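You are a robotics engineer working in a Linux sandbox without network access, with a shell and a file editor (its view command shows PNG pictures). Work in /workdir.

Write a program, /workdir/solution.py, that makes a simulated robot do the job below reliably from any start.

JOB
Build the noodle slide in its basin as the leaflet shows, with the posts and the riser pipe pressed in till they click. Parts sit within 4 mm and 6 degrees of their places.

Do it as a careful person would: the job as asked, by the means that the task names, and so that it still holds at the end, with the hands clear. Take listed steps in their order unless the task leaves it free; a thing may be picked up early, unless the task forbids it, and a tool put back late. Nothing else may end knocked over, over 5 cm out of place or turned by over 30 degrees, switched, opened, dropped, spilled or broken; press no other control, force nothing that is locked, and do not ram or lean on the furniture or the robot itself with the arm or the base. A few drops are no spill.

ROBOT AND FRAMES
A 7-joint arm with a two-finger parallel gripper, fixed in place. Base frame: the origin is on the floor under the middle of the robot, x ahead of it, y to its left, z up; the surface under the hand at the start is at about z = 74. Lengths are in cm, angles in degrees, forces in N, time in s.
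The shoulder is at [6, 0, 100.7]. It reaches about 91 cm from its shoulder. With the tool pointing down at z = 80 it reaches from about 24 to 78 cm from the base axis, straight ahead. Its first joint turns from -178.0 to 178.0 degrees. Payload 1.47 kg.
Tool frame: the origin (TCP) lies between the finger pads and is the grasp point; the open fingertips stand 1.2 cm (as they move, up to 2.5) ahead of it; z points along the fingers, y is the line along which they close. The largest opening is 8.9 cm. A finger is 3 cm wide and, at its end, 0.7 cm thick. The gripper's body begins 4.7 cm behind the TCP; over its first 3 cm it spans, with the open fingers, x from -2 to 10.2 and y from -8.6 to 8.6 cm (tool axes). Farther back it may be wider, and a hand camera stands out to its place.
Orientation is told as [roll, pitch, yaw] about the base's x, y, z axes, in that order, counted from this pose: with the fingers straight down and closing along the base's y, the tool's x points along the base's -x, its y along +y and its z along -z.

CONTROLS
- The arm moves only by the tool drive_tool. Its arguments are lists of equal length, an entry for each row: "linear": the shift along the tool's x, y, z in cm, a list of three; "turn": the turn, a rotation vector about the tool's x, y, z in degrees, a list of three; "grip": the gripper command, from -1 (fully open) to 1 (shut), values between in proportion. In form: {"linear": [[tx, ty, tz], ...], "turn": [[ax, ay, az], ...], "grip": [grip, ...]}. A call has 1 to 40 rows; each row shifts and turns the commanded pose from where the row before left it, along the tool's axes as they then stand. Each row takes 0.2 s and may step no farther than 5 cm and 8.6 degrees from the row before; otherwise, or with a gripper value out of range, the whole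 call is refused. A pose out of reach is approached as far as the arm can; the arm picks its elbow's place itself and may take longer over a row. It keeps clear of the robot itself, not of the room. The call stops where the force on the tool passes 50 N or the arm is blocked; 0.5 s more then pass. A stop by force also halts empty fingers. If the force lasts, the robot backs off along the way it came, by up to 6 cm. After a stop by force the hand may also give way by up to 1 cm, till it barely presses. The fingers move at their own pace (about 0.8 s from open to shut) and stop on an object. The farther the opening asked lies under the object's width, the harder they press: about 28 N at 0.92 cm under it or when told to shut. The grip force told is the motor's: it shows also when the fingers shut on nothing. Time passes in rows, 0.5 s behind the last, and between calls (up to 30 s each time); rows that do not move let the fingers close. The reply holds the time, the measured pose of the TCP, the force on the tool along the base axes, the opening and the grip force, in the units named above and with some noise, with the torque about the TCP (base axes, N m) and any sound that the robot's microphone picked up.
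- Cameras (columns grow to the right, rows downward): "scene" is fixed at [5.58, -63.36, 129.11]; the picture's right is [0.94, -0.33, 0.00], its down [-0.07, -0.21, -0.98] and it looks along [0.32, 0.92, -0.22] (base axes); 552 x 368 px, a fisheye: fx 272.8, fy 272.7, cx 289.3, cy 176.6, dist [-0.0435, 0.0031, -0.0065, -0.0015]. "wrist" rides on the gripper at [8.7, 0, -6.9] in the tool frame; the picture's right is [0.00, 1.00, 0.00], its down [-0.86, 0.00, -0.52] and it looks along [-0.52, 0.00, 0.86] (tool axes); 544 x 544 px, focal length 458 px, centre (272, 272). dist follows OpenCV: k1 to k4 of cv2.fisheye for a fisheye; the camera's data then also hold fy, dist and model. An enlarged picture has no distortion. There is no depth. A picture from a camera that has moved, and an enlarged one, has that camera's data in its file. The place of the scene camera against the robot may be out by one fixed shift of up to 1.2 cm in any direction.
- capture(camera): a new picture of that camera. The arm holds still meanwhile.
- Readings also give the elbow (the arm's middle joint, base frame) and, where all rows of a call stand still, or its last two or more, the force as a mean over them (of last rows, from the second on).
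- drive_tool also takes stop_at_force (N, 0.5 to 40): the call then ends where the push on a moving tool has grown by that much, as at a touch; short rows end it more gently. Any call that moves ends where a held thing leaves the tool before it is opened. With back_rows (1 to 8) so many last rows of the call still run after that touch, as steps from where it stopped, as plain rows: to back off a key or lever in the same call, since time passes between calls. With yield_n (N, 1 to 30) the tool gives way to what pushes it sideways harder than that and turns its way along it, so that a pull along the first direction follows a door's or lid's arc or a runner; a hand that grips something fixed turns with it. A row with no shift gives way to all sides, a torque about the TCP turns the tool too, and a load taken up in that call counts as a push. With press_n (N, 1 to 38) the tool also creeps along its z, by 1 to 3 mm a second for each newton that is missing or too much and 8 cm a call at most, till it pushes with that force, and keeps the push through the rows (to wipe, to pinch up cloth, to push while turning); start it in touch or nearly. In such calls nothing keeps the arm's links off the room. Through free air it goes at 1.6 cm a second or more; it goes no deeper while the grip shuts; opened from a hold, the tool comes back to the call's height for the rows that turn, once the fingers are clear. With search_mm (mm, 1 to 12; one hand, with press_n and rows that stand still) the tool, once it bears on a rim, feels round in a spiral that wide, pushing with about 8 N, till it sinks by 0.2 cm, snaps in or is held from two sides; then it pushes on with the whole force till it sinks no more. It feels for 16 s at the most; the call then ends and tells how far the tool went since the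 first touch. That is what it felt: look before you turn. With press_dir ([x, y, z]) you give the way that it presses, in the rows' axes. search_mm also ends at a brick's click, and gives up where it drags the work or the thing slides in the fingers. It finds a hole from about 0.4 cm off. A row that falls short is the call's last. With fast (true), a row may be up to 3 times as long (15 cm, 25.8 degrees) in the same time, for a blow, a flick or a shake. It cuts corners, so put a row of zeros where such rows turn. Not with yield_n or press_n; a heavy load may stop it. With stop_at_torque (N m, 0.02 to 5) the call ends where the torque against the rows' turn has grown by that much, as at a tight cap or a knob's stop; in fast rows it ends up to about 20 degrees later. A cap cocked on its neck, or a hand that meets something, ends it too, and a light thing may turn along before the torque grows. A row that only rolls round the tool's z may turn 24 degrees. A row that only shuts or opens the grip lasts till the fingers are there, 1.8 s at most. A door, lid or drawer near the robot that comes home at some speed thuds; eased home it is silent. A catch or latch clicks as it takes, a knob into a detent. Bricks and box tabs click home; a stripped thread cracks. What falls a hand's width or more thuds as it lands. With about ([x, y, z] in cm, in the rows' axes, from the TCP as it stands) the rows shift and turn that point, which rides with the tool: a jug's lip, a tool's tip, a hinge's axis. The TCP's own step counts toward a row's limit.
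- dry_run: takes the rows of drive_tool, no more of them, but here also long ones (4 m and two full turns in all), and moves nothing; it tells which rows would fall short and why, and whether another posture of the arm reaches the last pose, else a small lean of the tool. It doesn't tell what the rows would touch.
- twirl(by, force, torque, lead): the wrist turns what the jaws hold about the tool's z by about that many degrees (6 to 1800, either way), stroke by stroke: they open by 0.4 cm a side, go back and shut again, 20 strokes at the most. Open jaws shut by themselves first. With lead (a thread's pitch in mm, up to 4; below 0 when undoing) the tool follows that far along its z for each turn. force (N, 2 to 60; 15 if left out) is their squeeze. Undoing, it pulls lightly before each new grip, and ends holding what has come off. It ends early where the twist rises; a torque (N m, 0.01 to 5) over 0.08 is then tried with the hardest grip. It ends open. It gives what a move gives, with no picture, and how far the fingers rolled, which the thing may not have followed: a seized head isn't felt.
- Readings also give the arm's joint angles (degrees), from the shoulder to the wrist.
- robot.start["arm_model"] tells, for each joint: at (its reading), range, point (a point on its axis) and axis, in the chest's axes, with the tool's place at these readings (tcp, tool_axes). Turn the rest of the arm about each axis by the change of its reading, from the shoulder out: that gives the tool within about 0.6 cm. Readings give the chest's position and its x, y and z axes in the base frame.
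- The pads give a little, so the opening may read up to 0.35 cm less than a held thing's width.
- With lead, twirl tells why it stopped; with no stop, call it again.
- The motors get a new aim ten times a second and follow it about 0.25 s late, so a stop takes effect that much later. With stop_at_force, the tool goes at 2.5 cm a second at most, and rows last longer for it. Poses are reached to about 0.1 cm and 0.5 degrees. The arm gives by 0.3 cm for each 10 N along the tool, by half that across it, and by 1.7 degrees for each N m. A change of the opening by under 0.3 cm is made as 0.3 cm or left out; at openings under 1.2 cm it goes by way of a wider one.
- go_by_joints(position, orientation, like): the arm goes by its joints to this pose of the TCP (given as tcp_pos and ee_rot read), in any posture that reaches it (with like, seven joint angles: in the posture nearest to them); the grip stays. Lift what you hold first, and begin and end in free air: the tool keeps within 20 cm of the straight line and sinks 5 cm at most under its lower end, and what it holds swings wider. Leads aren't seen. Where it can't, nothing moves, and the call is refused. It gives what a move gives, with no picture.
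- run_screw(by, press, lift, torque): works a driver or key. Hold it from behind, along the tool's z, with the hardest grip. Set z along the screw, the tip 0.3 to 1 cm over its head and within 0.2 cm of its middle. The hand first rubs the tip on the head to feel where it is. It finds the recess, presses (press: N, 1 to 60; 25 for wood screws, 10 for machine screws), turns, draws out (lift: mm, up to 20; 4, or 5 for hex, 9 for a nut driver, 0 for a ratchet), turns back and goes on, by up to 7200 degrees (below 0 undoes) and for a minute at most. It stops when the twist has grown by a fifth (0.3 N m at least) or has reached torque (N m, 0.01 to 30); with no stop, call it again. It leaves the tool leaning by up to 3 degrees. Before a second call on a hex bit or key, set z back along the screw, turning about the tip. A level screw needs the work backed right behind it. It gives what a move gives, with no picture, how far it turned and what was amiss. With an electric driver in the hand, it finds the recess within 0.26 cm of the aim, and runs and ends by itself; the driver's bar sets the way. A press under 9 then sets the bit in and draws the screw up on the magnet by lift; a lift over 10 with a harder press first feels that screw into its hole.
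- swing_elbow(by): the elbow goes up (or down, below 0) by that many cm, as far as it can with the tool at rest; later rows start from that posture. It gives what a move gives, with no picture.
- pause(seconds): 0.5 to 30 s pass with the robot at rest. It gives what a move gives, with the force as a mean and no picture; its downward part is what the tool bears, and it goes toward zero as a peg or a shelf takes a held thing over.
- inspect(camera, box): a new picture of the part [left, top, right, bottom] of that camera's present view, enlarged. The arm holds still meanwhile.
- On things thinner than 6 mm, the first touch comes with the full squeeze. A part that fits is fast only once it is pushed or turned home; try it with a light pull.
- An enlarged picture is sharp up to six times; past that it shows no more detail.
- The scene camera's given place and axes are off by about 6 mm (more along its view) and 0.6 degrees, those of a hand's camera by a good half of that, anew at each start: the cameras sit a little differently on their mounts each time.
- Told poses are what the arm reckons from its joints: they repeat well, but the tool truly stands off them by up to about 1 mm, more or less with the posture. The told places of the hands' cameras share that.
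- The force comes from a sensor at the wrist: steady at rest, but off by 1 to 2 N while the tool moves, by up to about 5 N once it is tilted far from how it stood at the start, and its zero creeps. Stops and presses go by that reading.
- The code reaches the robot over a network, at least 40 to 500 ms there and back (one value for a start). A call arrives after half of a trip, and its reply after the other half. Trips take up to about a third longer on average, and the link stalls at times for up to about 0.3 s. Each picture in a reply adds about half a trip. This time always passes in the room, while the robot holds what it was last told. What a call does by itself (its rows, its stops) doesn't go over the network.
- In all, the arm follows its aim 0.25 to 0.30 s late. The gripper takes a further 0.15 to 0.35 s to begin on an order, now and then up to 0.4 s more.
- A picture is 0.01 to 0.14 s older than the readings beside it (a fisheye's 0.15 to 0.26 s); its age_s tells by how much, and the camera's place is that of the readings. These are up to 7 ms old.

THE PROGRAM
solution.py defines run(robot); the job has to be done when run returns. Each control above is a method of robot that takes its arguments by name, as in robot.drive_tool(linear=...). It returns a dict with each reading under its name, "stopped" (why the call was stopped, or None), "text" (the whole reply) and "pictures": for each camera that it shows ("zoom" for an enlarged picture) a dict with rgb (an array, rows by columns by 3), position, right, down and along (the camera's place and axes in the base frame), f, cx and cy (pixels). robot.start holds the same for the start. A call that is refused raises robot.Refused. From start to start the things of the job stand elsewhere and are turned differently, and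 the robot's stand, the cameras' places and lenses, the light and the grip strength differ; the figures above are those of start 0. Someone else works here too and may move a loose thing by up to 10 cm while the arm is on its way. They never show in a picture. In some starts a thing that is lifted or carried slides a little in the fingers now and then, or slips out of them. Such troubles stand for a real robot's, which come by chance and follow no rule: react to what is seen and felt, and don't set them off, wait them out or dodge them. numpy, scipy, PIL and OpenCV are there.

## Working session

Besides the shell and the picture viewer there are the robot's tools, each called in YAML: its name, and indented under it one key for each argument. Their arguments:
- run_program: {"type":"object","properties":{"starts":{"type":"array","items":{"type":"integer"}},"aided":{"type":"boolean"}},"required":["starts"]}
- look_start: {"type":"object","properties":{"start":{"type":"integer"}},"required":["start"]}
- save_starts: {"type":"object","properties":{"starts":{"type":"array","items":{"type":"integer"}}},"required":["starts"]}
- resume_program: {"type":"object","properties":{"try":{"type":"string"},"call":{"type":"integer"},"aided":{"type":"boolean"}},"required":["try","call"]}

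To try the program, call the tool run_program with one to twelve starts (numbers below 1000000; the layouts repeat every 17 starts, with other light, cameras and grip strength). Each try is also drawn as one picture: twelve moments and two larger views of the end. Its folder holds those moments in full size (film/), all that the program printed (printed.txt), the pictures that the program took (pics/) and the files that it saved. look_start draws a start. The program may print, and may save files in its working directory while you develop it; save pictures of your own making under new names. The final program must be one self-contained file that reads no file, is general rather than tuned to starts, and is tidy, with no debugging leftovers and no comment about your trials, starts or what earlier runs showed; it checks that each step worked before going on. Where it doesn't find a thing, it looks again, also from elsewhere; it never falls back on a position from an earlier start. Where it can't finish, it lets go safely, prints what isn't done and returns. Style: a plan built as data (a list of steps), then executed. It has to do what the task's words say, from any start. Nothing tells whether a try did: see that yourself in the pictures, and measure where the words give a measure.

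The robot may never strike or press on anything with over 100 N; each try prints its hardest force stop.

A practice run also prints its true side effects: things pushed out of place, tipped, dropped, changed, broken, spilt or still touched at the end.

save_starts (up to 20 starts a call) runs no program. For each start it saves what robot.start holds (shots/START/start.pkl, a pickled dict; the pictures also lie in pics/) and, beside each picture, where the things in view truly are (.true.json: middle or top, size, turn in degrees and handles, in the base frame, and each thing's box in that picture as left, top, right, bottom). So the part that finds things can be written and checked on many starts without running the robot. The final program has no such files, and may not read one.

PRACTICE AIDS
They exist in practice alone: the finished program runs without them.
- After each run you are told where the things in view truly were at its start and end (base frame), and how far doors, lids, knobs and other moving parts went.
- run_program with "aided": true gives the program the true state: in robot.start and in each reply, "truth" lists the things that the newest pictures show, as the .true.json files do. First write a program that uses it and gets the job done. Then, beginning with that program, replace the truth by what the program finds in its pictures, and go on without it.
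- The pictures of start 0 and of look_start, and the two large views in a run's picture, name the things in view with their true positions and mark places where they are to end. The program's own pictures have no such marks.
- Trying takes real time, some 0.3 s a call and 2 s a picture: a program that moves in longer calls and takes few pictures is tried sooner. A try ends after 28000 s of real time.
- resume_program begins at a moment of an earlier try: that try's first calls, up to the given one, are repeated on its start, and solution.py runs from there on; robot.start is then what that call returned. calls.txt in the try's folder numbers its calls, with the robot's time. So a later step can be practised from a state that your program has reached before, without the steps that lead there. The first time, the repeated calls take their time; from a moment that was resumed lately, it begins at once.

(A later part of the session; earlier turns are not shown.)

```bash
cd /workdir && cat src/d_vision.py src/e_world.py
```

```text
# ---------------------------------------------------------------- pictures

HUES = [(WOOD, [(0.18, -0.12), (0.29, -0.27), (0.38, -0.46)]), (TAN, [(0.15, -0.29), (0.32, -0.8)]),
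        (PALE, [(0, -0.22), (0.03, -0.52)]), (GREY, [(0.06, -0.09), (-0.02, 0.04), (0.09, 0)]),
        (GREEN, [(-0.17, -0.25), (-0.5, -0.8), (-0.1, -1.0)]), (BLUE, [(-0.2, 0.24), (-0.7, 0.5)]),
        (RED, [(0.5, -0.1), (0.6, -0.55), (1.1, -0.6)])]
AGREES = np.eye(9, dtype=bool)
AGREES[DARK, GREY] = True
PIXEL = 0.35
MAP_CORNER, MAP_SIZE = np.array([10.0, -66.0]), (260, 440)
ON_TABLE, ANY_POSE = (3, 3, 0, 0, 0, 20), (3, 3, 1, 15, 15, 20)


@lru_cache
def hue_table():
    """The nearest colour for each log(R/G), log(B/G) from -1.28 in steps of 0.01."""
    lines = [(colour, np.linspace(a, b, 30)) for colour, line in HUES for a, b in zip(line, line[1:])]
    nearest = cKDTree(np.concatenate([line for _, line in lines])).query(np.moveaxis(np.mgrid[:256, :256], 0, 2) / 100 - 1.28)[1]
    return np.array([colour for colour, _ in lines], np.uint8)[nearest // 30]


def hues(rgb):
    logs = np.log(rgb + 4.0)
    return logs[..., ::2] - logs[..., 1:2]


def own_colours(shape):
    return AGREES[np.unique(shape.colours)].any(0)


@dataclass
class Optics:
    """What is learnt about the camera: how it sits on its mount, and the hue of white."""
    mount: np.ndarray = field(default_factory=lambda: np.zeros(6))
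    white: tuple = (0.0, 0.0)


class View:
    """One picture of the wrist camera, with the fingers that hide part of it."""

    def __init__(self, picture, hand, opening, optics):
        self.rgb, self.focal, self.optics, self.hand = picture["rgb"], picture["f"], optics, hand
        self.centre, self.size = np.array([picture["cx"], picture["cy"]]) - 0.5, np.array(self.rgb.shape[1::-1])
        axes = np.c_[picture["right"], picture["down"], picture["along"]]
        self.told = pose(picture["position"], Rotation.from_matrix(axes).as_matrix())
        self.fingers = []
        for box in hand_boxes(opening)[:3]:
            low, high = box[:3] - (0.2, 0.12, 0), box[3:] + 0.2
            shape = apply(pose((low + high) / 2 * [1, 1, 0]), block(*(high - low)[:2] / 2, low[2], high[2]))
            for grid in (shape[:, ::2], shape[:, ::2] * [1, -1, 1]):
                quads = np.stack([grid[:-1, :-1], grid[:-1, 1:], grid[1:, 1:], grid[1:, :-1]], 2)
                self.fingers.append(apply(hand, quads[:, :, [0, 1, 2, 0, 2, 3]].reshape(-1, 3, 3)))
        self.fingers = np.concatenate(self.fingers)
        self.kept = {}

    def _keep(self, key, make):
        if key not in self.kept:
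            self.kept[key] = make()

    @property
    def eye(self):
        return self._keep(self.optics.mount.tobytes(), lambda: self.told @ twist(self.optics.mount))

    def blurred(self, sigma):
        return self._keep(sigma, lambda: cv2.GaussianBlur(self.rgb.astype(np.float32), (0, 0), sigma))

    @property
    def colours(self):
        def classify():
            image = self.blurred(0.7)
            index = np.clip((hues(image) - self.optics.white + 1.285) * 100, 0, 255).astype(int)
            colours = hue_table()[index[..., 0], index[..., 1]]
            around = cv2.resize(cv2.medianBlur(self.rgb[::8, ::8, 1].copy(), 31), colours.shape[::-1])
            colours[np.isin(colours, (GREY, WOOD)) & (image[..., 1] < 0.45 * around)] = DARK
            return colours
        return self._keep(self.optics.white, classify)

    def local(self, points):
        return (points - self.eye[:3, 3]) @ self.eye[:3, :3]

    def project(self, points):
        local = self.local(points)
        return local[..., :2] / np.maximum(local[..., 2:], 0.5) * self.focal + self.centre

    def within(self, pixels, margin=4):
        return ((pixels > margin) & (pixels < self.size - 1 - margin)).all(-1)

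    def may_show(self, thing):
        local = self.local(thing.middle)
        return abs(local[:2]).max() < 0.6 * local[2] + 1.2 * thing.shape.radius

    def facing(self, thing):
        """The thing's corners, and which of its faces are turned to the camera."""
        shape, T = thing.shape, thing.pose
        toward = apply(inv(T), self.eye[:3, 3]) - shape.corners[shape.faces[:, 0]]
        return apply(T, shape.corners), (shape.normals * toward).sum(1) > 0

    def triangles(self, things):
        found = [np.zeros((0, 3, 3))]
        for thing in filter(self.may_show, things):
            corners, front = self.facing(thing)
            found.append(corners[thing.shape.faces[front]])
        return np.concatenate(found)

    def covered(self, pixels, depths, triangles):
        """Which of these pixels have a triangle nearer than their depth."""
        depth = self.local(triangles)[..., 2]
        flat = self.project(triangles).astype(np.float32)
        low, high = flat.min(1), flat.max(1)
        near = ((depth > 0.5).all(1) & (high > pixels.min(0, initial=1e4)).all(1)
                & (low < pixels.max(0, initial=-1)).all(1))
        flat, depth, low, high, (u, v) = flat[near], depth[near], low[near].T, high[near].T, pixels.T[..., None]
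        i, j = np.nonzero((u > low[0]) & (u < high[0]) & (v > low[1]) & (v < high[1]))
        a, b = (np.roll(flat[j] - pixels[i, None], k, 1) for k in (-1, -2))
        share = a[..., 0] * b[..., 1] - a[..., 1] * b[..., 0]
        share /= share.sum(1, keepdims=True) + 1e-12
        hit = (share >= 0).all(1) & ((share / depth[j]).sum(1) * (depths[i] - 0.1) > 1)
        return np.bincount(i[hit], minlength=len(pixels)) > 0

    def visible(self, points, triangles):
        pixels = self.project(points)
        seen = self.within(pixels)
        seen[seen] = ~self.covered(pixels[seen], self.local(points[seen])[:, 2], np.r_[triangles, self.fingers])
        return seen

    def outline(self, thing, others):
        """Points on the thing's visible edges: place, pixel, outward normal, weight, and whether on its contour."""
        shape, (corners, front) = thing.shape, self.facing(thing)
        one, other = front[shape.beside].T
        drawn = np.flatnonzero((one != other) | (shape.sharp & one))
        ends = self.project(corners)[shape.edges[drawn]]
        length = norm(ends[:, 1] - ends[:, 0], axis=1) + 1e-6
        spacing = max(5.0, min(length.sum(), 2e4) / 1200)
        count = np.clip(np.ceil(length / spacing), 1, 200).astype(int)
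        k = np.repeat(np.arange(len(drawn)), count)
        along = ((np.arange(len(k)) - (np.cumsum(count) - count)[k] + 0.5) / count[k])[:, None]
        points = corners[shape.edges[drawn[k], 0]] * (1 - along) + corners[shape.edges[drawn[k], 1]] * along
        own = corners[shape.faces[front]]
        seen = self.visible(points, np.r_[own, others])
        points, k = points[seen], k[seen]
        pixels, edge = self.project(points), drawn[k]
        normals = (ends[k, 1] - ends[k, 0])[:, ::-1] * [1, -1] / length[k, None]
        face = np.where(one[edge], *shape.beside[edge].T)
        inward = self.project(corners[shape.faces[face]].mean(1)) - pixels
        normals *= np.where((inward * normals).sum(1) > 0, -1, 1)[:, None]
        contour = one[edge] != other[edge]
        contour[contour] = ~self.covered((pixels + 2 * normals)[contour], np.full(contour.sum(), 1e3), own)
        return points, pixels, normals, (length / count)[k] / spacing, contour

    def edge_profiles(self, shape, pixels, normals, contour, offsets):
        """Along each normal: the picture's slope, and how much a place looks like the shape's contour."""
        step = offsets[1] - offsets[0]
        offsets = np.r_[offsets[0] - step, offsets, offsets[-1] + step]
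        where = (pixels[:, None] + offsets[:, None] * normals[:, None]).astype(np.float32)
        side = (1.5 * normals[:, None, ::-1] * [1, -1]).astype(np.float32)

        def slope(image):
            line = sum(cv2.remap(image, where + k * side, None, cv2.INTER_CUBIC, borderMode=cv2.BORDER_REPLICATE)
                       for k in (-1, 0, 1))
            return (line[:, :-2] - line[:, 2:]) / (6 * step)

        own = self._keep((shape, self.optics.white),
                         lambda: cv2.blur(own_colours(shape).astype(np.float32)[self.colours], (5, 5)))
        return (norm(slope(self.blurred(max(0.7, round(step, 1)))), axis=2),
                np.clip(5 * slope(own), 0, 1) * contour[:, None])

    def nearest_edges(self, shape, pixels, normals, contour, reach):
        """How far along each normal the picture has its nearest clear edge, and how far that is to be trusted."""
        offsets = np.arange(-reach - 0.5, reach + 0.6, 0.5)
        slope, border = self.edge_profiles(shape, pixels, normals, contour, offsets)
        before, here, after = slope[:, :-2], slope[:, 1:-1], slope[:, 2:]
        score = ((here >= after) & (here > before)) * here / (here + 6) * (1 + border[:, 1:-1])
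        best = np.arange(len(pixels)), (score * np.exp(-0.5 * (offsets[1:-1] / (0.55 * reach)) ** 2)).argmax(1)
        between = np.clip(0.5 * (before - after)[best] / ((before - 2 * here + after)[best] - 1e-6), -0.5, 0.5)
        return offsets[1:-1][best[1]] + 0.5 * between, (score[best] > 0) * here[best] ** 2 / (here[best] ** 2 + 16)

    def skin(self, thing, others, count=300):
        """The pixels of some visible points of the thing, their own colours, and the share of the thing they show."""
        shape, (corners, front) = thing.shape, self.facing(thing)
        chosen = np.flatnonzero(front[shape.point_faces])[:count]
        points, faces = apply(thing.pose, shape.points[chosen]), shape.point_faces[chosen]
        rays = self.eye[:3, 3] - points
        squarely = (shape.normals[faces] @ thing.pose[:3, :3].T * rays).sum(1) > 0.3 * norm(rays, axis=1)
        points, faces = points[squarely], faces[squarely]
        bare = ~self.covered(self.project(points), self.local(points)[:, 2], corners[shape.faces[front]])
        seen = bare & self.visible(points, others)
        return self.project(points[seen]).round().astype(int), shape.colours[faces[seen]], seen.sum() / max(bare.sum(), 1)


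# ---------------------------------------------------------------- fitting shapes to pictures

def best_jump(slopes, tables, weights, spread, so_far, reach):
    """The change of pose, by random search, that lays most outline points on strong edges."""
    random, row = np.random.default_rng(0), np.arange(len(tables))
    best = np.zeros((1, 6))
    for count, width, share in ((1500, 0.55, 1), (400, 0.2, 1), (500, 0.55, 0.3), (300, 0.1, 1), (300, 0.4, 0.3),
                                (200, 0.05, 1)):
        steps = random.normal(size=(count, 6)) * (random.random((count, 6)) < share) * np.minimum(reach, 2 * spread)
        tried = np.unique(np.r_[best, best[random.integers(len(best), size=count)] + width * steps].round(3), axis=0)
        column = np.clip(tried @ slopes.T + tables.shape[1] / 2, 0, tables.shape[1] - 1).astype(int)
        doubt = 0.004 * np.minimum(((tried + so_far) / spread) ** 2, 9).sum(1)
        best = tried[np.argsort(doubt - tables[row, column] @ weights / weights.sum())[:10]]
    return best[0]


def fit(thing, views, others, freedom=ON_TABLE, search=(), frame=None, calibrate=False):
    """A copy of the thing, moved till its edges lie on those in the pictures.

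    freedom: how far it may be off along and about the axes of the frame (by default the base's, at its middle).
    search: the widths of the coarse searches that come before the fine fit.
    calibrate: let the camera's mount move too.
    """
    frame = pose(thing.middle) if frame is None else frame
    views = [view for view in views if view.may_show(thing)]
    hiding = [view.triangles(others) for view in views]
    spread = np.r_[freedom, calibrate * np.array([0.3, 0.3, 0.5, 0.4, 0.4, 0.4])] + 1e-6
    moved, start = np.zeros(6), thing.pose
    thing = Thing(thing.kind, start)
    fine = [(0, pixels) for pixels in (3, 2, 1.5) * (1 + calibrate)]
    for reach, span in [(reach, 0) for reach in search] + fine:
        rows = []
        for view, triangles in zip(views, hiding):
            points, pixels, normals, weight, contour = view.outline(thing, triangles)
            if len(points) < 5:
                continue
            local = view.local(points)
            pull = view.focal / local[:, 2:] * np.c_[normals, -(normals * local[:, :2]).sum(1) / local[:, 2]]
            framed = pull @ view.eye[:3, :3].T @ frame[:3, :3]
            slopes = np.c_[framed, np.radians(np.cross(apply(inv(frame), points) - moved[:3], framed)),
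                           -pull, -np.radians(np.cross(local, pull))]
            if reach:
                step = max(0.6, reach * view.focal / np.median(local[:, 2]) / 14)
                slope, border = view.edge_profiles(thing.shape, pixels, normals, contour, step * np.arange(-20, 21))
                table = slope / (slope + 8) * (1 + border)
                table[:, [0, -1]] = table.mean(1, keepdims=True)
                rows.append((slopes[:, :6] / step, table, weight))
            else:
                offset, trust = view.nearest_edges(thing.shape, pixels, normals, contour, span)
                rows.append((slopes, offset, weight * trust))
        if not rows:
            break
        slopes, found, weights = map(np.concatenate, zip(*rows))
        if reach:
            some = slice(None, None, len(slopes) // 600 + 1)
            change = best_jump(slopes[some], found[some], weights[some], spread[:6], moved,
                               np.repeat([reach, min(25, np.degrees(reach / thing.shape.radius))], 3))
        else:
            so_far, scale, change = np.r_[moved, views[0].optics.mount], max(0.4, span / 4), np.zeros(12)
            for _ in range(6):
                weighted = slopes.T * weights / (1 + ((found - slopes @ change) / scale) ** 2) / 1.2 ** 2
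                change = np.linalg.solve(weighted @ slopes + np.diag(spread ** -2),
                                         weighted @ found - (spread > 1e-5) * so_far / spread ** 2)
            if calibrate:
                views[0].optics.mount = views[0].optics.mount + change[6:]
        moved = np.r_[moved[:3] + change[:3], untwist(twist(change[:6]) @ twist(moved))[3:]]
        thing.local = frame @ twist(moved) @ inv(frame) @ start
    return thing


@dataclass
class Evidence:
    """How much of a thing the best view shows, and the shares of its colours, edges and contour that are borne out."""
    seen: float = 0.0
    colour: float = 0.0
    edges: float = 0.0
    contour: float = 0.0

    @property
    def score(self):
        return self.colour * (2 * self.edges + self.contour) / 3


def evidence(thing, views, others):
    rows = []
    for view in (view for view in views if view.may_show(thing)):
        triangles = view.triangles(others)
        spots, colours, share = view.skin(thing, triangles)
        _, pixels, normals, weight, contour = view.outline(thing, triangles)
        if share < 0.1 or len(pixels) < 5:
            continue
        seen = view.colours[spots[:, 1], spots[:, 0]]
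        right = AGREES[colours, seen] + 0.5 * (seen == DARK) * (colours != DARK) + (seen == GREEN) * (thing.kind == "rack")
        offset, trust = view.nearest_edges(thing.shape, pixels, normals, contour, 3)
        border = view.edge_profiles(thing.shape, pixels, normals, contour, np.arange(-2, 2.1))[1].max(1)
        rows.append((share, right.mean(), np.average(trust * np.exp(-(offset / 1.3) ** 2), weights=weight),
                     border @ weight / max(contour @ weight, 1)))
    if not rows:
        return Evidence()
    shares, *measures = np.transpose(rows)
    return Evidence(shares.max(), *np.average(measures, 1, shares ** 2))


def table_map(view, known):
    """The picture's colours laid onto the table, without the fingers and the things that are known."""
    colours = view.colours.copy()
    for thing in [None] + known:
        mask = np.zeros_like(colours)
        triangles = view.fingers if thing is None else view.triangles([thing])
        for triangle in view.project(triangles[(view.local(triangles)[..., 2] > 0.5).all(1)]):
            cv2.fillConvexPoly(mask, triangle.round().astype(np.int32), 1)
        mask = cv2.dilate(mask, np.ones((7, 7))) > 0
        if thing is not None and thing.kind != "leaflet":
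            mask &= own_colours(thing.shape)[colours]
        colours[mask] = UNSEEN
    grid = np.moveaxis(np.mgrid[:MAP_SIZE[0], :MAP_SIZE[1]], 0, 2) * PIXEL + MAP_CORNER
    where = view.project(np.dstack([grid, np.full(MAP_SIZE, TABLE)])).astype(np.float32)
    return cv2.remap(colours, where, None, cv2.INTER_NEAREST, borderValue=UNSEEN)


def template(thing, eye):
    """The thing's colours as the eye would see them on the table map, and the map's index of their corner."""
    points = apply(thing.pose, thing.shape.points)
    order = np.argsort(points[:, 2])
    rays = points[order] - eye
    cells = ((eye[:2] + rays[:, :2] * (TABLE - eye[2]) / np.minimum(rays[:, 2:], -8) - MAP_CORNER) / PIXEL).round()
    corner = cells.min(0).astype(int) - 3
    cells = cells.astype(int) - corner
    colours = np.zeros(cells.max(0) + 4, np.uint8)
    colours[cells[:, 0], cells[:, 1]] = thing.shape.colours[thing.shape.point_faces[order]]
    size = 3 if thing.kind != "leaflet" else 7
    return np.where(colours, colours, cv2.morphologyEx(colours, cv2.MORPH_CLOSE, np.ones((size, size)),
                                                       borderType=cv2.BORDER_CONSTANT, borderValue=0)), corner


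def guesses(kind, view, flat, turns):
    """Likely poses of a thing of this kind, each with a score, from the patches of its colour on a table map."""
    shape, eye, found = SHAPES[kind], view.eye[:3, 3], []
    own, unseen = own_colours(shape)[flat], flat == UNSEEN
    marks = own & ~np.isin(flat, (DARK, GREY) if kind == "dish" else DARK)
    marks = cv2.morphologyEx(marks.astype(np.uint8), cv2.MORPH_CLOSE, np.ones((3, 3)))
    _, _, patches, middles = cv2.connectedComponentsWithStats(marks)
    footprint = np.prod(np.sort(shape.high - shape.low)[1:]) / PIXEL ** 2
    layers = {colour: np.where(unseen, 0, AGREES[colour][flat] * 1.0 + own * 0.6 - 0.6).astype(np.float32)
              for colour in np.unique(shape.colours)}
    layers[WOOD] = -(own & (flat != DARK)).astype(np.float32)
    layers = np.stack(list(layers.values()), 2), list(layers)
    for patch, middle in zip(patches[1:], middles[1:]):
        if not (0.06 if kind in ("dish", "screen") else 0.2) * footprint < patch[4] < 30 * footprint:
            continue
        spot = np.r_[middle[::-1] * PIXEL + MAP_CORNER, TABLE]
        for turn in turns:
            rest = shape.resting(turn)
            height = apply(rest, shape.middle)[2]
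            place = spot + (eye - spot) * [1, 1, 0] * height / (eye[2] - TABLE)
            whole = 1 if kind in ROUND and abs(turn[2, 2]) > 0.9 else 180 if kind in RODS else 360
            matches = []
            for yaw in range(-50, 60, 10) if kind == "leaflet" else range(0, whole, 10):
                thing = Thing(kind, pose(place) @ about(Z, yaw) @ rest)
                colours, corner = template(thing, eye)
                ring = (cv2.dilate(colours, np.ones((7, 7))) > 0) & (colours == 0)
                shares = np.sqrt(np.bincount(colours[colours > 0], minlength=UNSEEN) + 1e-9)
                weights = np.stack([ring / ring.sum() if colour == WOOD else
                                    (colours == colour) / (shares[colour] * shares.sum())
                                    for colour in layers[1]], 2).astype(np.float32)
                play = np.maximum(abs(patch[[3, 2]] - colours.shape + 6) // 2 + 5, min(colours.shape) // 4)
                low, size = corner - play, colours.shape + 2 * play
                window = cv2.warpAffine(layers[0], np.float32([[1, 0, -low[1]], [0, 1, -low[0]]]),
                                        (int(size[1]), int(size[0])))
                _, score, _, at = cv2.minMaxLoc(cv2.matchTemplate(window, weights, cv2.TM_CCORR))
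                slide = (at[::-1] - play) * PIXEL * (1 - height / (eye[2] - TABLE))
                matches.append((score, Thing(kind, shift(*slide) @ thing.pose)))
            found += [match for match, before, after in zip(matches, matches[-1:] + matches, matches[1:] + matches[:1])
                      if match[0] >= max(before[0], after[0], 0.2)]
    return found


def same_pose(a, b, distance, degrees):
    """Whether two things of one kind lie alike, as far as their symmetry lets one tell."""
    if a.kind in ROUND:
        turned = angle(a.pose[:3, 2], b.pose[:3, 2])
        turned = min(turned, 180 - turned) if a.kind in RODS else turned
    else:
        turned = apart(a.pose, b.pose)[1]
    return norm(a.middle - b.middle) < distance and turned < degrees


# ---------------------------------------------------------------- what is known of the table

COUNTS = {"basin": 1, "leaflet": 1, "rack": 1, "long chute": 2, "short chute": 1, "strainer": 1, "pump": 1,
          "spout": 1, "dish": 3, "screen": 1, "riser": 1, "tall post": 2, "medium post": 2, "short post": 2}
BELIEVABLE, CONVINCING = 0.38, 0.52


class World:
    """The things found so far, and the means to find the rest in pictures."""

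    def __init__(self):
        self.things, self.optics = [], Optics()
        self.table = np.array([MAP_CORNER, MAP_CORNER + PIXEL * np.array(MAP_SIZE)])

    def all(self, kind):
        return [thing for thing in self.things if thing.kind == kind]

    def one(self, kind):
        return next(iter(self.all(kind)), None)

    def others(self, thing):
        return [other for other in self.things if other is not thing]

    def missing(self):
        return [kind for kind, count in COUNTS.items() if len(self.all(kind)) < count]

    def balance_white(self, views):
        """Takes white from the basin or, before that is found, from the lightest pixels."""
        basin = self.one("basin")
        if basin:
            spots = [(view, view.skin(basin, view.triangles(self.others(basin)))[0]) for view in views]
            rgb = np.concatenate([view.rgb[pixels[:, 1], pixels[:, 0]] for view, pixels in spots])
        else:
            rgb = np.concatenate([view.rgb[::4, ::4].reshape(-1, 3) for view in views])
            rgb = rgb[rgb.min(1) >= np.percentile(rgb.min(1), 94)]
        self.optics.white = tuple(np.median(hues(rgb[rgb.max(1) <= max(245, np.median(rgb.max(1)))]), 0))

    def measure_table(self, views):
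        """Finds the table's near, right and left edges, where its wood ends."""
        wood = np.any([table_map(view, []) == WOOD for view in views], 0)
        wood = cv2.morphologyEx(wood.astype(np.uint8), cv2.MORPH_OPEN, np.ones((5, 5))) > 0
        near = np.median(wood[:, wood.sum(0) > 40].argmax(0))
        across = wood[int(near) + 10:int(near) + 100]
        right, left = np.median(across.argmax(1)), MAP_SIZE[1] - np.median(across[:, ::-1].argmax(1))
        self.table = MAP_CORNER + PIXEL * np.array([(near, right), (MAP_SIZE[0], left)])

    def over_table(self, point, margin=0.0):
        return (point[:2] > self.table[0] + margin).all() and (point[:2] < self.table[1] - margin).all()

    def calibrate(self, views):
        """Finds how the camera sits on its mount from views of the basin from several sides."""
        basin, sightings = self.one("basin"), []
        points = basin.shape.points[:60]
        for view in views:
            alone = fit(basin, [view], [], ANY_POSE, (1.2, 0.6, 0.3))
            pixels = view.project(apply(alone.pose, points))
            sightings.append((view, view.within(pixels), pixels))

        def placed(x):
            return basin.local @ twist([x[6], x[7], 0, 0, 0, x[8]])

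        def misses(x):
            self.optics.mount = x[:6].copy()
            return np.concatenate([(view.project(apply(placed(x), points)) - pixels)[seen].ravel()
                                   for view, seen, pixels in sightings] + [2 * x[:6]])

        best = least_squares(misses, np.zeros(9), loss="soft_l1").x
        self.optics.mount, basin.local = best[:6], placed(best)
        basin.local = fit(basin, views, [], calibrate=True).local
        return evidence(basin, views, [])

    def overlaps(self, thing):
        """Whether the thing would be in the place of a known one."""
        points = apply(thing.pose, thing.shape.cloud)
        near = [apply(other.pose, other.shape.cloud) for other in self.things
                if norm(other.middle - thing.middle) < other.shape.radius + thing.shape.radius]
        return bool(near) and (cKDTree(np.concatenate(near)).query(points, distance_upper_bound=0.5)[0] < 0.5).mean() > 0.4

    def best_match(self, kind, views, turns):
        """The best fitting new thing of this kind in these views, with its evidence."""
        found = [guess for view in views for guess in guesses(kind, view, table_map(view, self.things), turns)]
        starts = []
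        for score, thing in sorted(found, key=lambda guess: -guess[0]):
            rivals = [start for start in starts if norm(start.middle - thing.middle) < 2]
            if (len(starts) < 7 and len(rivals) < 3 and self.over_table(thing.middle)
                    and not any(same_pose(thing, rival, 2, 25) for rival in rivals)):
                starts.append(thing)
        widths = (4, 2, 0.7) if kind == "leaflet" else (1.2, 0.5)
        fits = [fit(thing, views, self.things, search=widths) for thing in starts]
        rated = [(thing, evidence(thing, views, self.things)) for thing in fits if not self.overlaps(thing)]
        return max((pair for pair in rated if pair[1].seen > 0.35),
                   key=lambda pair: pair[1].score * min(1, 0.5 + 0.6 * pair[1].seen), default=(None, Evidence()))

    def find_in_rack(self, views):
        rack = self.one("rack")
        for kind in RODS:
            while len(self.all(kind)) < COUNTS[kind]:
                free = [Thing(kind, shift(*slot, FLOOR), rack) for slot in RACK_SLOTS]
                free = [rod for rod in free if all(norm((rod.middle - thing.middle)[:2]) > 2
                                                   for thing in self.things if thing.on is rack)]
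                fits = [fit(rod, views, self.things, (0.1, 0.1, 0, 2, 2, 0), (0.3,), rod.pose) for rod in free]
                rated = [(evidence(rod, views, self.things), rod) for rod in fits]
                rated = [(proof.score, rod) for proof, rod in rated if proof.seen > 0.3 and proof.colour > 0.8]
                score, rod = max(rated, key=lambda pair: pair[0], default=(0, None))
                if score < BELIEVABLE:
                    break
                self.things.append(Thing(kind, inv(rack.pose) @ rod.pose, rack))

    def find(self, views, kinds):
        """Adds what these views show of the missing things."""
        for kind in kinds:
            turns = rest_turns(kind)
            if kind in RODS and self.one("rack"):
                self.find_in_rack(views)
            while kind in self.missing():
                thing, proof = self.best_match(kind, views, turns if kind in RODS else turns[:1])
                if proof.score < CONVINCING and kind not in RODS + FIXTURES:
                    thing, proof = max((thing, proof), self.best_match(kind, views, turns[1:]), key=lambda pair: pair[1].score)
                DEBUG and print(kind,thing and thing.middle.round(1),thing and round(thing.tilt),thing and heading(thing.pose[:3,0]).round(),f'{proof.seen:.1f} {proof.colour:.2f} {proof.edges:.2f} {proof.contour:.2f}')
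                if proof.score < BELIEVABLE:
                    break
                self.things.append(thing)
```

```bash
cd /workdir && cat src/f_planner.py src/g_hand.py
```

```text
# ---------------------------------------------------------------- room to move

DOWN = np.diag([1.0, -1, -1, 1])
MARGINS = (0, 0.25, 0.5, 1, 2, 3)
CROWDING = np.array([np.inf, 9, 4, 1.6, 0.6, 0.2, 0])
GAPS = {0.4: 2.2, 0.7: 0.8, 1.2: 0, 1.7: 0.1}
CRUISE = TABLE + 9
DETOUR = 6


@lru_cache
def hand_points(opening):
    """Points all over the hand in tool axes, the foremost first."""
    boxes, found = hand_boxes(opening), []
    for box, step in zip(boxes, 3 * [0.5] + len(boxes) * [1.2]):
        lines = [np.linspace(a, b, int(np.ceil((b - a) / step)) + 1) for a, b in zip(box[:3], box[3:])]
        grid = np.stack(np.meshgrid(*lines), -1).reshape(-1, 1, 3)
        buried = ((grid > boxes[:, :3] + 0.01) & (grid < boxes[:, 3:] - 0.01)).all(2).any(1)
        found.append(grid[~buried & (grid[:, 0, 1] >= 0), 0])
    points = np.concatenate(found + [half * [1, -1, 1] for half in found])
    return points[np.argsort(-points[:, 2])]


class Terrain:
    """The heights of all that stands on the table, widened by each of the margins.

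    Whatever is above it can go straight up without touching anything.
    """
    CELL, CORNER, SIZE = 0.25, np.array([-20, -90]), np.array([520, 760])

    def __init__(self, things, arm):
        self.arm, heights = arm, np.zeros(self.SIZE, np.float32)
        for thing in things:
            points = apply(thing.pose, np.r_[thing.shape.points, thing.shape.corners])
            np.maximum.at(heights.reshape(-1), self.cells(points), points[:, 2] - TABLE)
        heights = cv2.morphologyEx(heights, cv2.MORPH_CLOSE, np.ones((3, 3)))
        foot = np.unravel_index(self.cells(arm.shoulder), self.SIZE)
        cv2.circle(heights, (int(foot[1]), int(foot[0])), int(7 / self.CELL), arm.shoulder[2] - TABLE, -1)
        self.layers = []
        for margin in MARGINS:
            disc = cv2.getStructuringElement(cv2.MORPH_ELLIPSE, 2 * (2 * int(margin / self.CELL) + 1,))
            self.layers.append(cv2.dilate(heights + (heights > 1.2) * np.float32(0.6 * margin), disc).ravel() + TABLE + 0.12)

    def cells(self, points):
        index = np.clip(((points[..., :2] - self.CORNER) / self.CELL).astype(int), 0, self.SIZE - 1)
        return index[..., 0] * self.SIZE[1] + index[..., 1]

    def above(self, points):
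        """For each set of points, how many of the margins it keeps."""
        cells = self.cells(points)
        return sum((points[..., 2] > layer[cells]).all(-1) for layer in self.layers)

    def room(self, poses, points):
        """For each pose, how many of the margins these points keep."""
        room = np.full(len(poses), len(MARGINS))
        for some in np.array_split(points, len(points) // 300 + 1):
            alive = np.flatnonzero(room)
            placed = some @ poses[alive, :3, :3].transpose(0, 2, 1) + poses[alive, None, :3, 3]
            room[alive] = np.minimum(room[alive], self.above(placed))
        return room

    def room_for_arm(self, joints):
        """For each posture, how many of the margins the forearm and the wrist keep."""
        pivots = self.arm.forward(joints)[1]
        spine = np.concatenate([np.linspace(pivots[:, 5], pivots[:, k], 8, axis=1)[:, :6] for k in (3, 6)], 1)
        belly = lathe([(0, -6.5), (3.5, -5.5), (6, -2.5)])[:, :-1:2].reshape(-1, 3)
        return self.above((spine[:, :, None] + belly).reshape(len(joints), spine.shape[1] * len(belly), 3))


# ---------------------------------------------------------------- ways to hold the things

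@dataclass
class Hold:
    """A line on a part that the pads can bear on, and spots on it to put between them; they close along the frame's y."""
    width: float
    line: tuple
    spots: list
    cost: float = 0.0
    frame: np.ndarray = field(default_factory=pose)


def round_hold(width, low, high, *heights, radius=0.0, cost=0.0):
    return Hold(width, ((0, radius, low), (0, radius, high)), [(0, radius, z) for z in heights], cost)


def rod_hold(width, length):
    return round_hold(width, 0.2, length - 0.2, length - 0.9, length - 1.6, *[length / 2 + 1.5] * (length > 8))


def chute_holds(half, rim):
    """Across the rim; to reach far chutes also rolled, with one pad on the rim and one on the belly."""
    holds = []
    for x, roll in product((0, -2, 2, -4, 4), (0, -18, 18, -32, 32)):
        frame, far = about(Y, 4 * (roll != 0)) @ about(X, roll), 2.4 * np.cos(np.radians(roll))
        middle = apply(frame, np.array([0, np.sign(roll) * (far - 2.4) / 2, -2.4 * abs(np.sin(np.radians(roll)))]))
        ends = [middle + (at, 0, rim - 0.07 * at - 0.2) for at in (-half, half, x)]
        holds.append(Hold(2.4 + far, ends[:2], ends[2:], 0.3 * abs(x) + 0.15 * abs(roll), frame))
    return holds


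HOLDS = {
    "strainer": [round_hold(0.6, 2.9, 4.4, 3.85, radius=4.2)],
    "screen": [round_hold(5.54, 0, 3.6, 2.4, 2.9), round_hold(0.85, 0, 3.6, 2.6, radius=2.35, cost=2)],
    "pump": [round_hold(2.5, 5.45, 7.3, 6.5), round_hold(4.74, 0.2, 5.2, 4.7, 3.0)],
    "dish": [round_hold(4.5, 1.4, 3.2, 2.3), round_hold(1.05, 1.4, 3.2, 2.5, radius=1.72, cost=4)],
    "short post": [rod_hold(2.0, 5.5), Hold(5.5, ((0, -0.8, 2.75), (0, 0.8, 2.75)), [(0, 0, 2.75)], 2, about(X, 90))],
    "medium post": [rod_hold(2.0, 10.5)],
    "tall post": [rod_hold(2.0, 15.0)],
    "riser": [rod_hold(1.6, 16.8)],
    "long chute": chute_holds(11.27, 4.69),
    "short chute": chute_holds(8.0, 4.55),
    "spout": [round_hold(2.6, 0, 3.4, 2.2), Hold(1.6, ((1.3, 0, 2.7), (4.9, 0, 2.7)), [(3.2, 0, 2.7)], 3),
              Hold(6.25, ((1.83, 0, 2.1), (1.83, 0, 3.4)), [(1.83, 0, 2.7)], 4, about(Z, 90))],
}
PAD_SPOTS = [(0, 0.8), (0, 1.5), (0.95, 0.55), (-0.95, 0.55)]


@dataclass
class Grip:
    """The tool's pose in the axes of the part that it holds."""
    tool: np.ndarray
    width: float
    cost: float = 0.0


@lru_cache
def grips(kind):
    found = []
    for hold in HOLDS[kind]:
        line, tip = np.linspace(*hold.line, 100), fingertip(hold.width)
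        for spot, side, lean, (aside, depth) in product(hold.spots, (0, 180), range(-180, 180, 15), PAD_SPOTS):
            if kind in ROUND and (side and not hold.spots[0][1] or lean and hold.frame[2, 1]):
                continue
            tool = pose(spot) @ hold.frame @ about(Z, side) @ about(Y, lean) @ DOWN @ shift(-aside, 0, depth - tip)
            x, _, z = apply(inv(tool), line).T
            bearing = ((abs(x) < 1.5) & (z < tip) & (z > tip - 4)).mean() * norm(line[-1] - line[0])
            if bearing > 0.9:
                found.append(Grip(tool, hold.width, hold.cost + 3 / min(bearing, 3) + abs(aside) + 0.3 * (depth < 1)))
    return found


@dataclass
class Stance:
    """Where the hand takes or leaves a part, how far it opens there, and what speaks against it."""
    cost: float = np.inf
    tool: np.ndarray = None
    opening: float = 0.0


@dataclass
class Transfer:
    """One move of a part: the grip, the stance to take it in, and the place where it is to go."""
    cost: float
    grip: Grip
    stance: Stance
    place: np.ndarray

    @classmethod
    def cheapest(cls, costs, choices, stances, place):
        return cls(costs.min(), choices[costs.argmin()], stances[costs.argmin()], place)


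class Planner:
    """Chooses grips, viewpoints and paths that are in reach and clear of the known things."""

    def __init__(self, arm, world, camera):
        self.arm, self.world, self.camera = arm, world, camera

    def terrain(self, without=None, extra=()):
        return Terrain(self.world.others(without) + list(extra), self.arm)

    def stances(self, part, place, choices):
        """For each grip, the best way for the hand to stand when the part is at this place."""
        if part.kind in ROUND:
            axis = place[:3, 2]
            place = pose(place[:3, 3]) @ about(Z, heading(axis)) @ about(Y, angle(axis, Z))
        spins = np.array([about(Z, turn) for turn in range(0, 360 if part.kind in ROUND else 1, 15)])
        tools = (place @ spins @ np.array([grip.tool for grip in choices])[:, None]).reshape(-1, 4, 4)
        widths = np.repeat([grip.width for grip in choices], len(spins))
        lean = np.degrees(np.arccos(np.clip(-tools[:, 2, 2], -1, 1)))
        around, itself = self.terrain(part), Terrain([Thing(part.kind, place)], self.arm)
        tried = np.flatnonzero((lean < 68) & (abs(tools[:, 2, 1]) < 0.55))
        joints = self.arm.inverse(tools[tried])
        reached = np.isfinite(joints + self.arm.inverse(shift(z=9) @ tools[tried])).all(1)
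        costs, joints, tried = np.full(len(tools), np.inf), joints[reached], tried[reached]
        costs[tried] = (CROWDING[around.room_for_arm(joints)] + (lean[tried] / 40) ** 2 + 6 * tools[tried, 2, 1] ** 2
                        + (joints[:, 4] / 80) ** 2 + (joints[:, 6] / 170) ** 4)
        best = [Stance() for _ in choices]
        for width in set(widths):
            alike = np.flatnonzero((widths == width) & np.isfinite(costs))
            alike = alike[around.room(tools[alike], hand_points(width)) > 0]
            for gap, tight in GAPS.items():
                opening = min(width + 2 * gap, 8.8)
                fitting = alike[itself.room(tools[alike], hand_points(opening)) > 0]
                for index, room in zip(fitting, around.room(tools[fitting], hand_points(opening))):
                    if costs[index] + CROWDING[room] + tight < best[index // len(spins)].cost:
                        best[index // len(spins)] = Stance(costs[index] + CROWDING[room] + tight, tools[index], opening)
        return best

    def viewpoint(self, target, distance, near, leans=(0, 15, 30, 45)):
        """A pose of the hand, like the given one if it can be, from which the camera sees the target."""
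        back = pose(-apply(self.camera, Z * distance))
        poses = np.array([pose(target) @ about(Z, yaw + heading(near[:3, 0])) @ about(Y, -lean) @ DOWN @ back
                          for yaw in range(0, 360, 20) for lean in leans])
        joints, terrain = self.arm.inverse(poses), self.terrain()
        reached = np.isfinite(joints).all(1)
        poses, joints = poses[reached], joints[reached]
        room = np.minimum(terrain.room(poses, hand_points(8.8)), terrain.room_for_arm(joints))
        sight = terrain.above(poses[:, None, :3, 3] + apply(self.camera, np.outer(np.arange(0, distance - 6, 0.5), Z))
                              @ poses[:, :3, :3].transpose(0, 2, 1))
        costs = [apart(near, T)[1] + 15 * (len(MARGINS) - clear) if free >= 5 else np.inf
                 for T, free, clear in zip(poses, room, sight)]
        return poses[np.argmin(costs)] if np.isfinite(costs).any() else None

    def route(self, start, goal, points, terrain):
        """Poses that lead up from the start, across by the joints, and to a place straight over the goal."""
        ends = []
        for end in (start, goal):
            column = np.array([shift(z=rise) @ end for rise in np.arange(0, 32, 1.5)])
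            joints = self.arm.inverse(column)
            reached = np.isfinite(joints).all(1)
            if not reached.any():
                return None
            column, joints = column[reached], joints[reached]
            lowest = column[:, 2, 3] + (points @ column[0, 2, :3]).min()
            merit = np.minimum(terrain.room(column, points), 5) + np.minimum(lowest - CRUISE, 0) / 3
            ends.append(joints[merit.argmax()])
        routes = []
        for hoist in (0, 6, 12, 20, 30, 40):
            raised = [np.maximum(end - hoist * np.eye(7)[1], Arm.LOW) for end in ends]
            corners = [ends[0], *raised, ends[1]]
            joints = np.concatenate([ends[:1]] + [np.linspace(a, b, int(abs(b - a).max() / 2.5) + 2)[1:]
                                                  for a, b in zip(corners, corners[1:])])
            poses = self.arm.forward(joints)[0]
            room = np.minimum(terrain.room(poses, points), terrain.room_for_arm(joints))
            lowest = poses[:, 2, 3] + (poses[:, 2, :3] @ points.T).min(1)
            routes.append((min(room.min(), 5), min(lowest.min(), CRUISE) // 1, -hoist, poses))
        room, *_, poses = max(routes, key=lambda route: route[:3])
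        return poses if room >= 3 else None

    def resting_places(self, part):
        """Poses in which the part could be put down on free table within easy reach."""
        terrain = self.terrain(part)
        free = cv2.distanceTransform((terrain.layers[0] < TABLE + 0.2).reshape(Terrain.SIZE).astype(np.uint8), cv2.DIST_L2, 5)
        spots = [spot for spot in np.mgrid[20:70:2, -60:80:2].reshape(2, -1).T
                 if self.world.over_table(spot, part.shape.radius + 3) and 30 < norm(spot - self.arm.shoulder[:2]) < 62]
        gaps = free.ravel()[terrain.cells(np.array(spots))] * Terrain.CELL
        chosen = []
        for index in np.argsort(-gaps):
            if len(chosen) < 2 and all(norm(spots[index] - spot) > 15 for spot in chosen):
                chosen.append(spots[index])
        turns = rest_turns(part.kind)[part.kind in RODS[:3]:] if part.kind in ROUND else rest_turns(part.kind)[:1]
        places = [shift(*spot, TABLE) @ about(Z, yaw) @ part.shape.resting(turn) for spot in chosen for turn in turns
                  for yaw in range(0, 1 if part.kind in ROUND and abs(turn[2, 2]) > 0.9 else 360, 45)]
        lifted = np.array([shift(z=2) @ place for place in places])
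        return [place for place, room in zip(places, terrain.room(lifted, part.shape.cloud)) if room >= 5]

    def transfer(self, part, goal):
        """The best way to bring the part to the goal or, where one grip won't do, to a better place to take it from."""
        choices = grips(part.kind)
        own = np.array([grip.cost for grip in choices])

        def costs(stances):
            return np.array([stance.cost for stance in stances])

        starts = [part.pose]
        if part.kind in RODS and part.tilt > 60:
            starts.append(part.pose @ shift(z=part.shape.high[2]) @ about(Y, 180))
        taken = [min(stances, key=lambda stance: stance.cost)
                 for stances in zip(*(self.stances(part, start, choices) for start in starts))]
        last = costs(self.stances(part, goal, choices)) + own
        best = Transfer.cheapest(costs(taken) + last, choices, taken, goal)
        if best.cost > DETOUR + 6:
            for place in self.resting_places(part):
                there = costs(self.stances(part, place, choices))
                first = costs(taken) + own + there + DETOUR + min((there + last).min(), 100 + angle(place[:3, 2], Z))
                best = min(best, Transfer.cheapest(first, choices, taken, place), key=lambda way: way.cost)
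        return best

# ---------------------------------------------------------------- moving the hand

class Trouble(Exception):
    """Something did not go as planned."""


class Hand:
    """The robot's controls in terms of poses."""
    FLIP, WIDEST = np.diag([-1.0, 1, -1]), 8.89

    def __init__(self, robot):
        self.robot, self.reading, self.grip, self.clicks = robot, robot.start, -1.0, 0

    @property
    def pose(self):
        turn = Rotation.from_euler("xyz", self.reading["ee_rot"], degrees=True).as_matrix()
        return pose(self.reading["tcp_pos"], turn @ self.FLIP)

    @property
    def opening(self):
        return self.reading["gripper_width"]

    @property
    def joints(self):
        return np.array(self.reading["joint angles"])

    def drive(self, rows, **options):
        """Runs rows of shifts and turns; tells whether they ran to their end."""
        for first in range(0, len(rows), 40):
            some = np.array(rows[first:first + 40])
            self.reading = self.robot.drive_tool(linear=some[:, :3].tolist(), turn=some[:, 3:].tolist(),
                                                 grip=[self.grip] * len(some), **options)
            self.clicks += bool(re.search(r"click", self.reading["text"]))
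            if self.reading["stopped"]:
                return False
        return True

    def follow(self, poses, pace=4.6, **options):
        """Leads the tool through these poses, by at most this many cm a row."""
        here, rows = self.pose, []
        for there in poses:
            distance, degrees = apart(here, there)
            count = int(max(distance / pace, degrees / 8.3)) + 1
            step = untwist(inv(here) @ there) / count
            for _ in range(count):
                rows.append(step)
                step = np.r_[step[:3] @ twist(step)[:3, :3], step[3:]]
            here = there
        return self.drive(rows, **options)

    def settle(self, goal):
        for _ in range(2):
            distance, degrees = apart(self.pose, goal)
            if distance > 0.04 or degrees > 0.25:
                self.follow([goal], 1)

    def press(self, force, **options):
        """Pushes straight down."""
        return self.drive(np.zeros((options.pop("rows", 8), 6)), press_n=force, press_dir=(-self.pose[2, :3]).tolist(), **options)

    def open_to(self, width):
        self.grip = float(np.clip(1 - 2 * width / self.WIDEST, -1, 1))
        self.drive(np.zeros((1, 6)))

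    def repose(self, goal, joints):
        """Goes to a pose by the joints, into the given posture; tells whether it could."""
        orientation = Rotation.from_matrix(goal[:3, :3] @ self.FLIP).as_euler("xyz", degrees=True)
        try:
            self.reading = self.robot.go_by_joints(position=goal[:3, 3].tolist(), orientation=orientation.tolist(),
                                                   like=joints.tolist())
        except self.robot.Refused:
            return False
        return apart(self.pose, goal)[0] < 1

    def picture(self, optics):
        return View(self.robot.capture(camera="wrist")["pictures"]["wrist"], self.pose, self.opening, optics)
```

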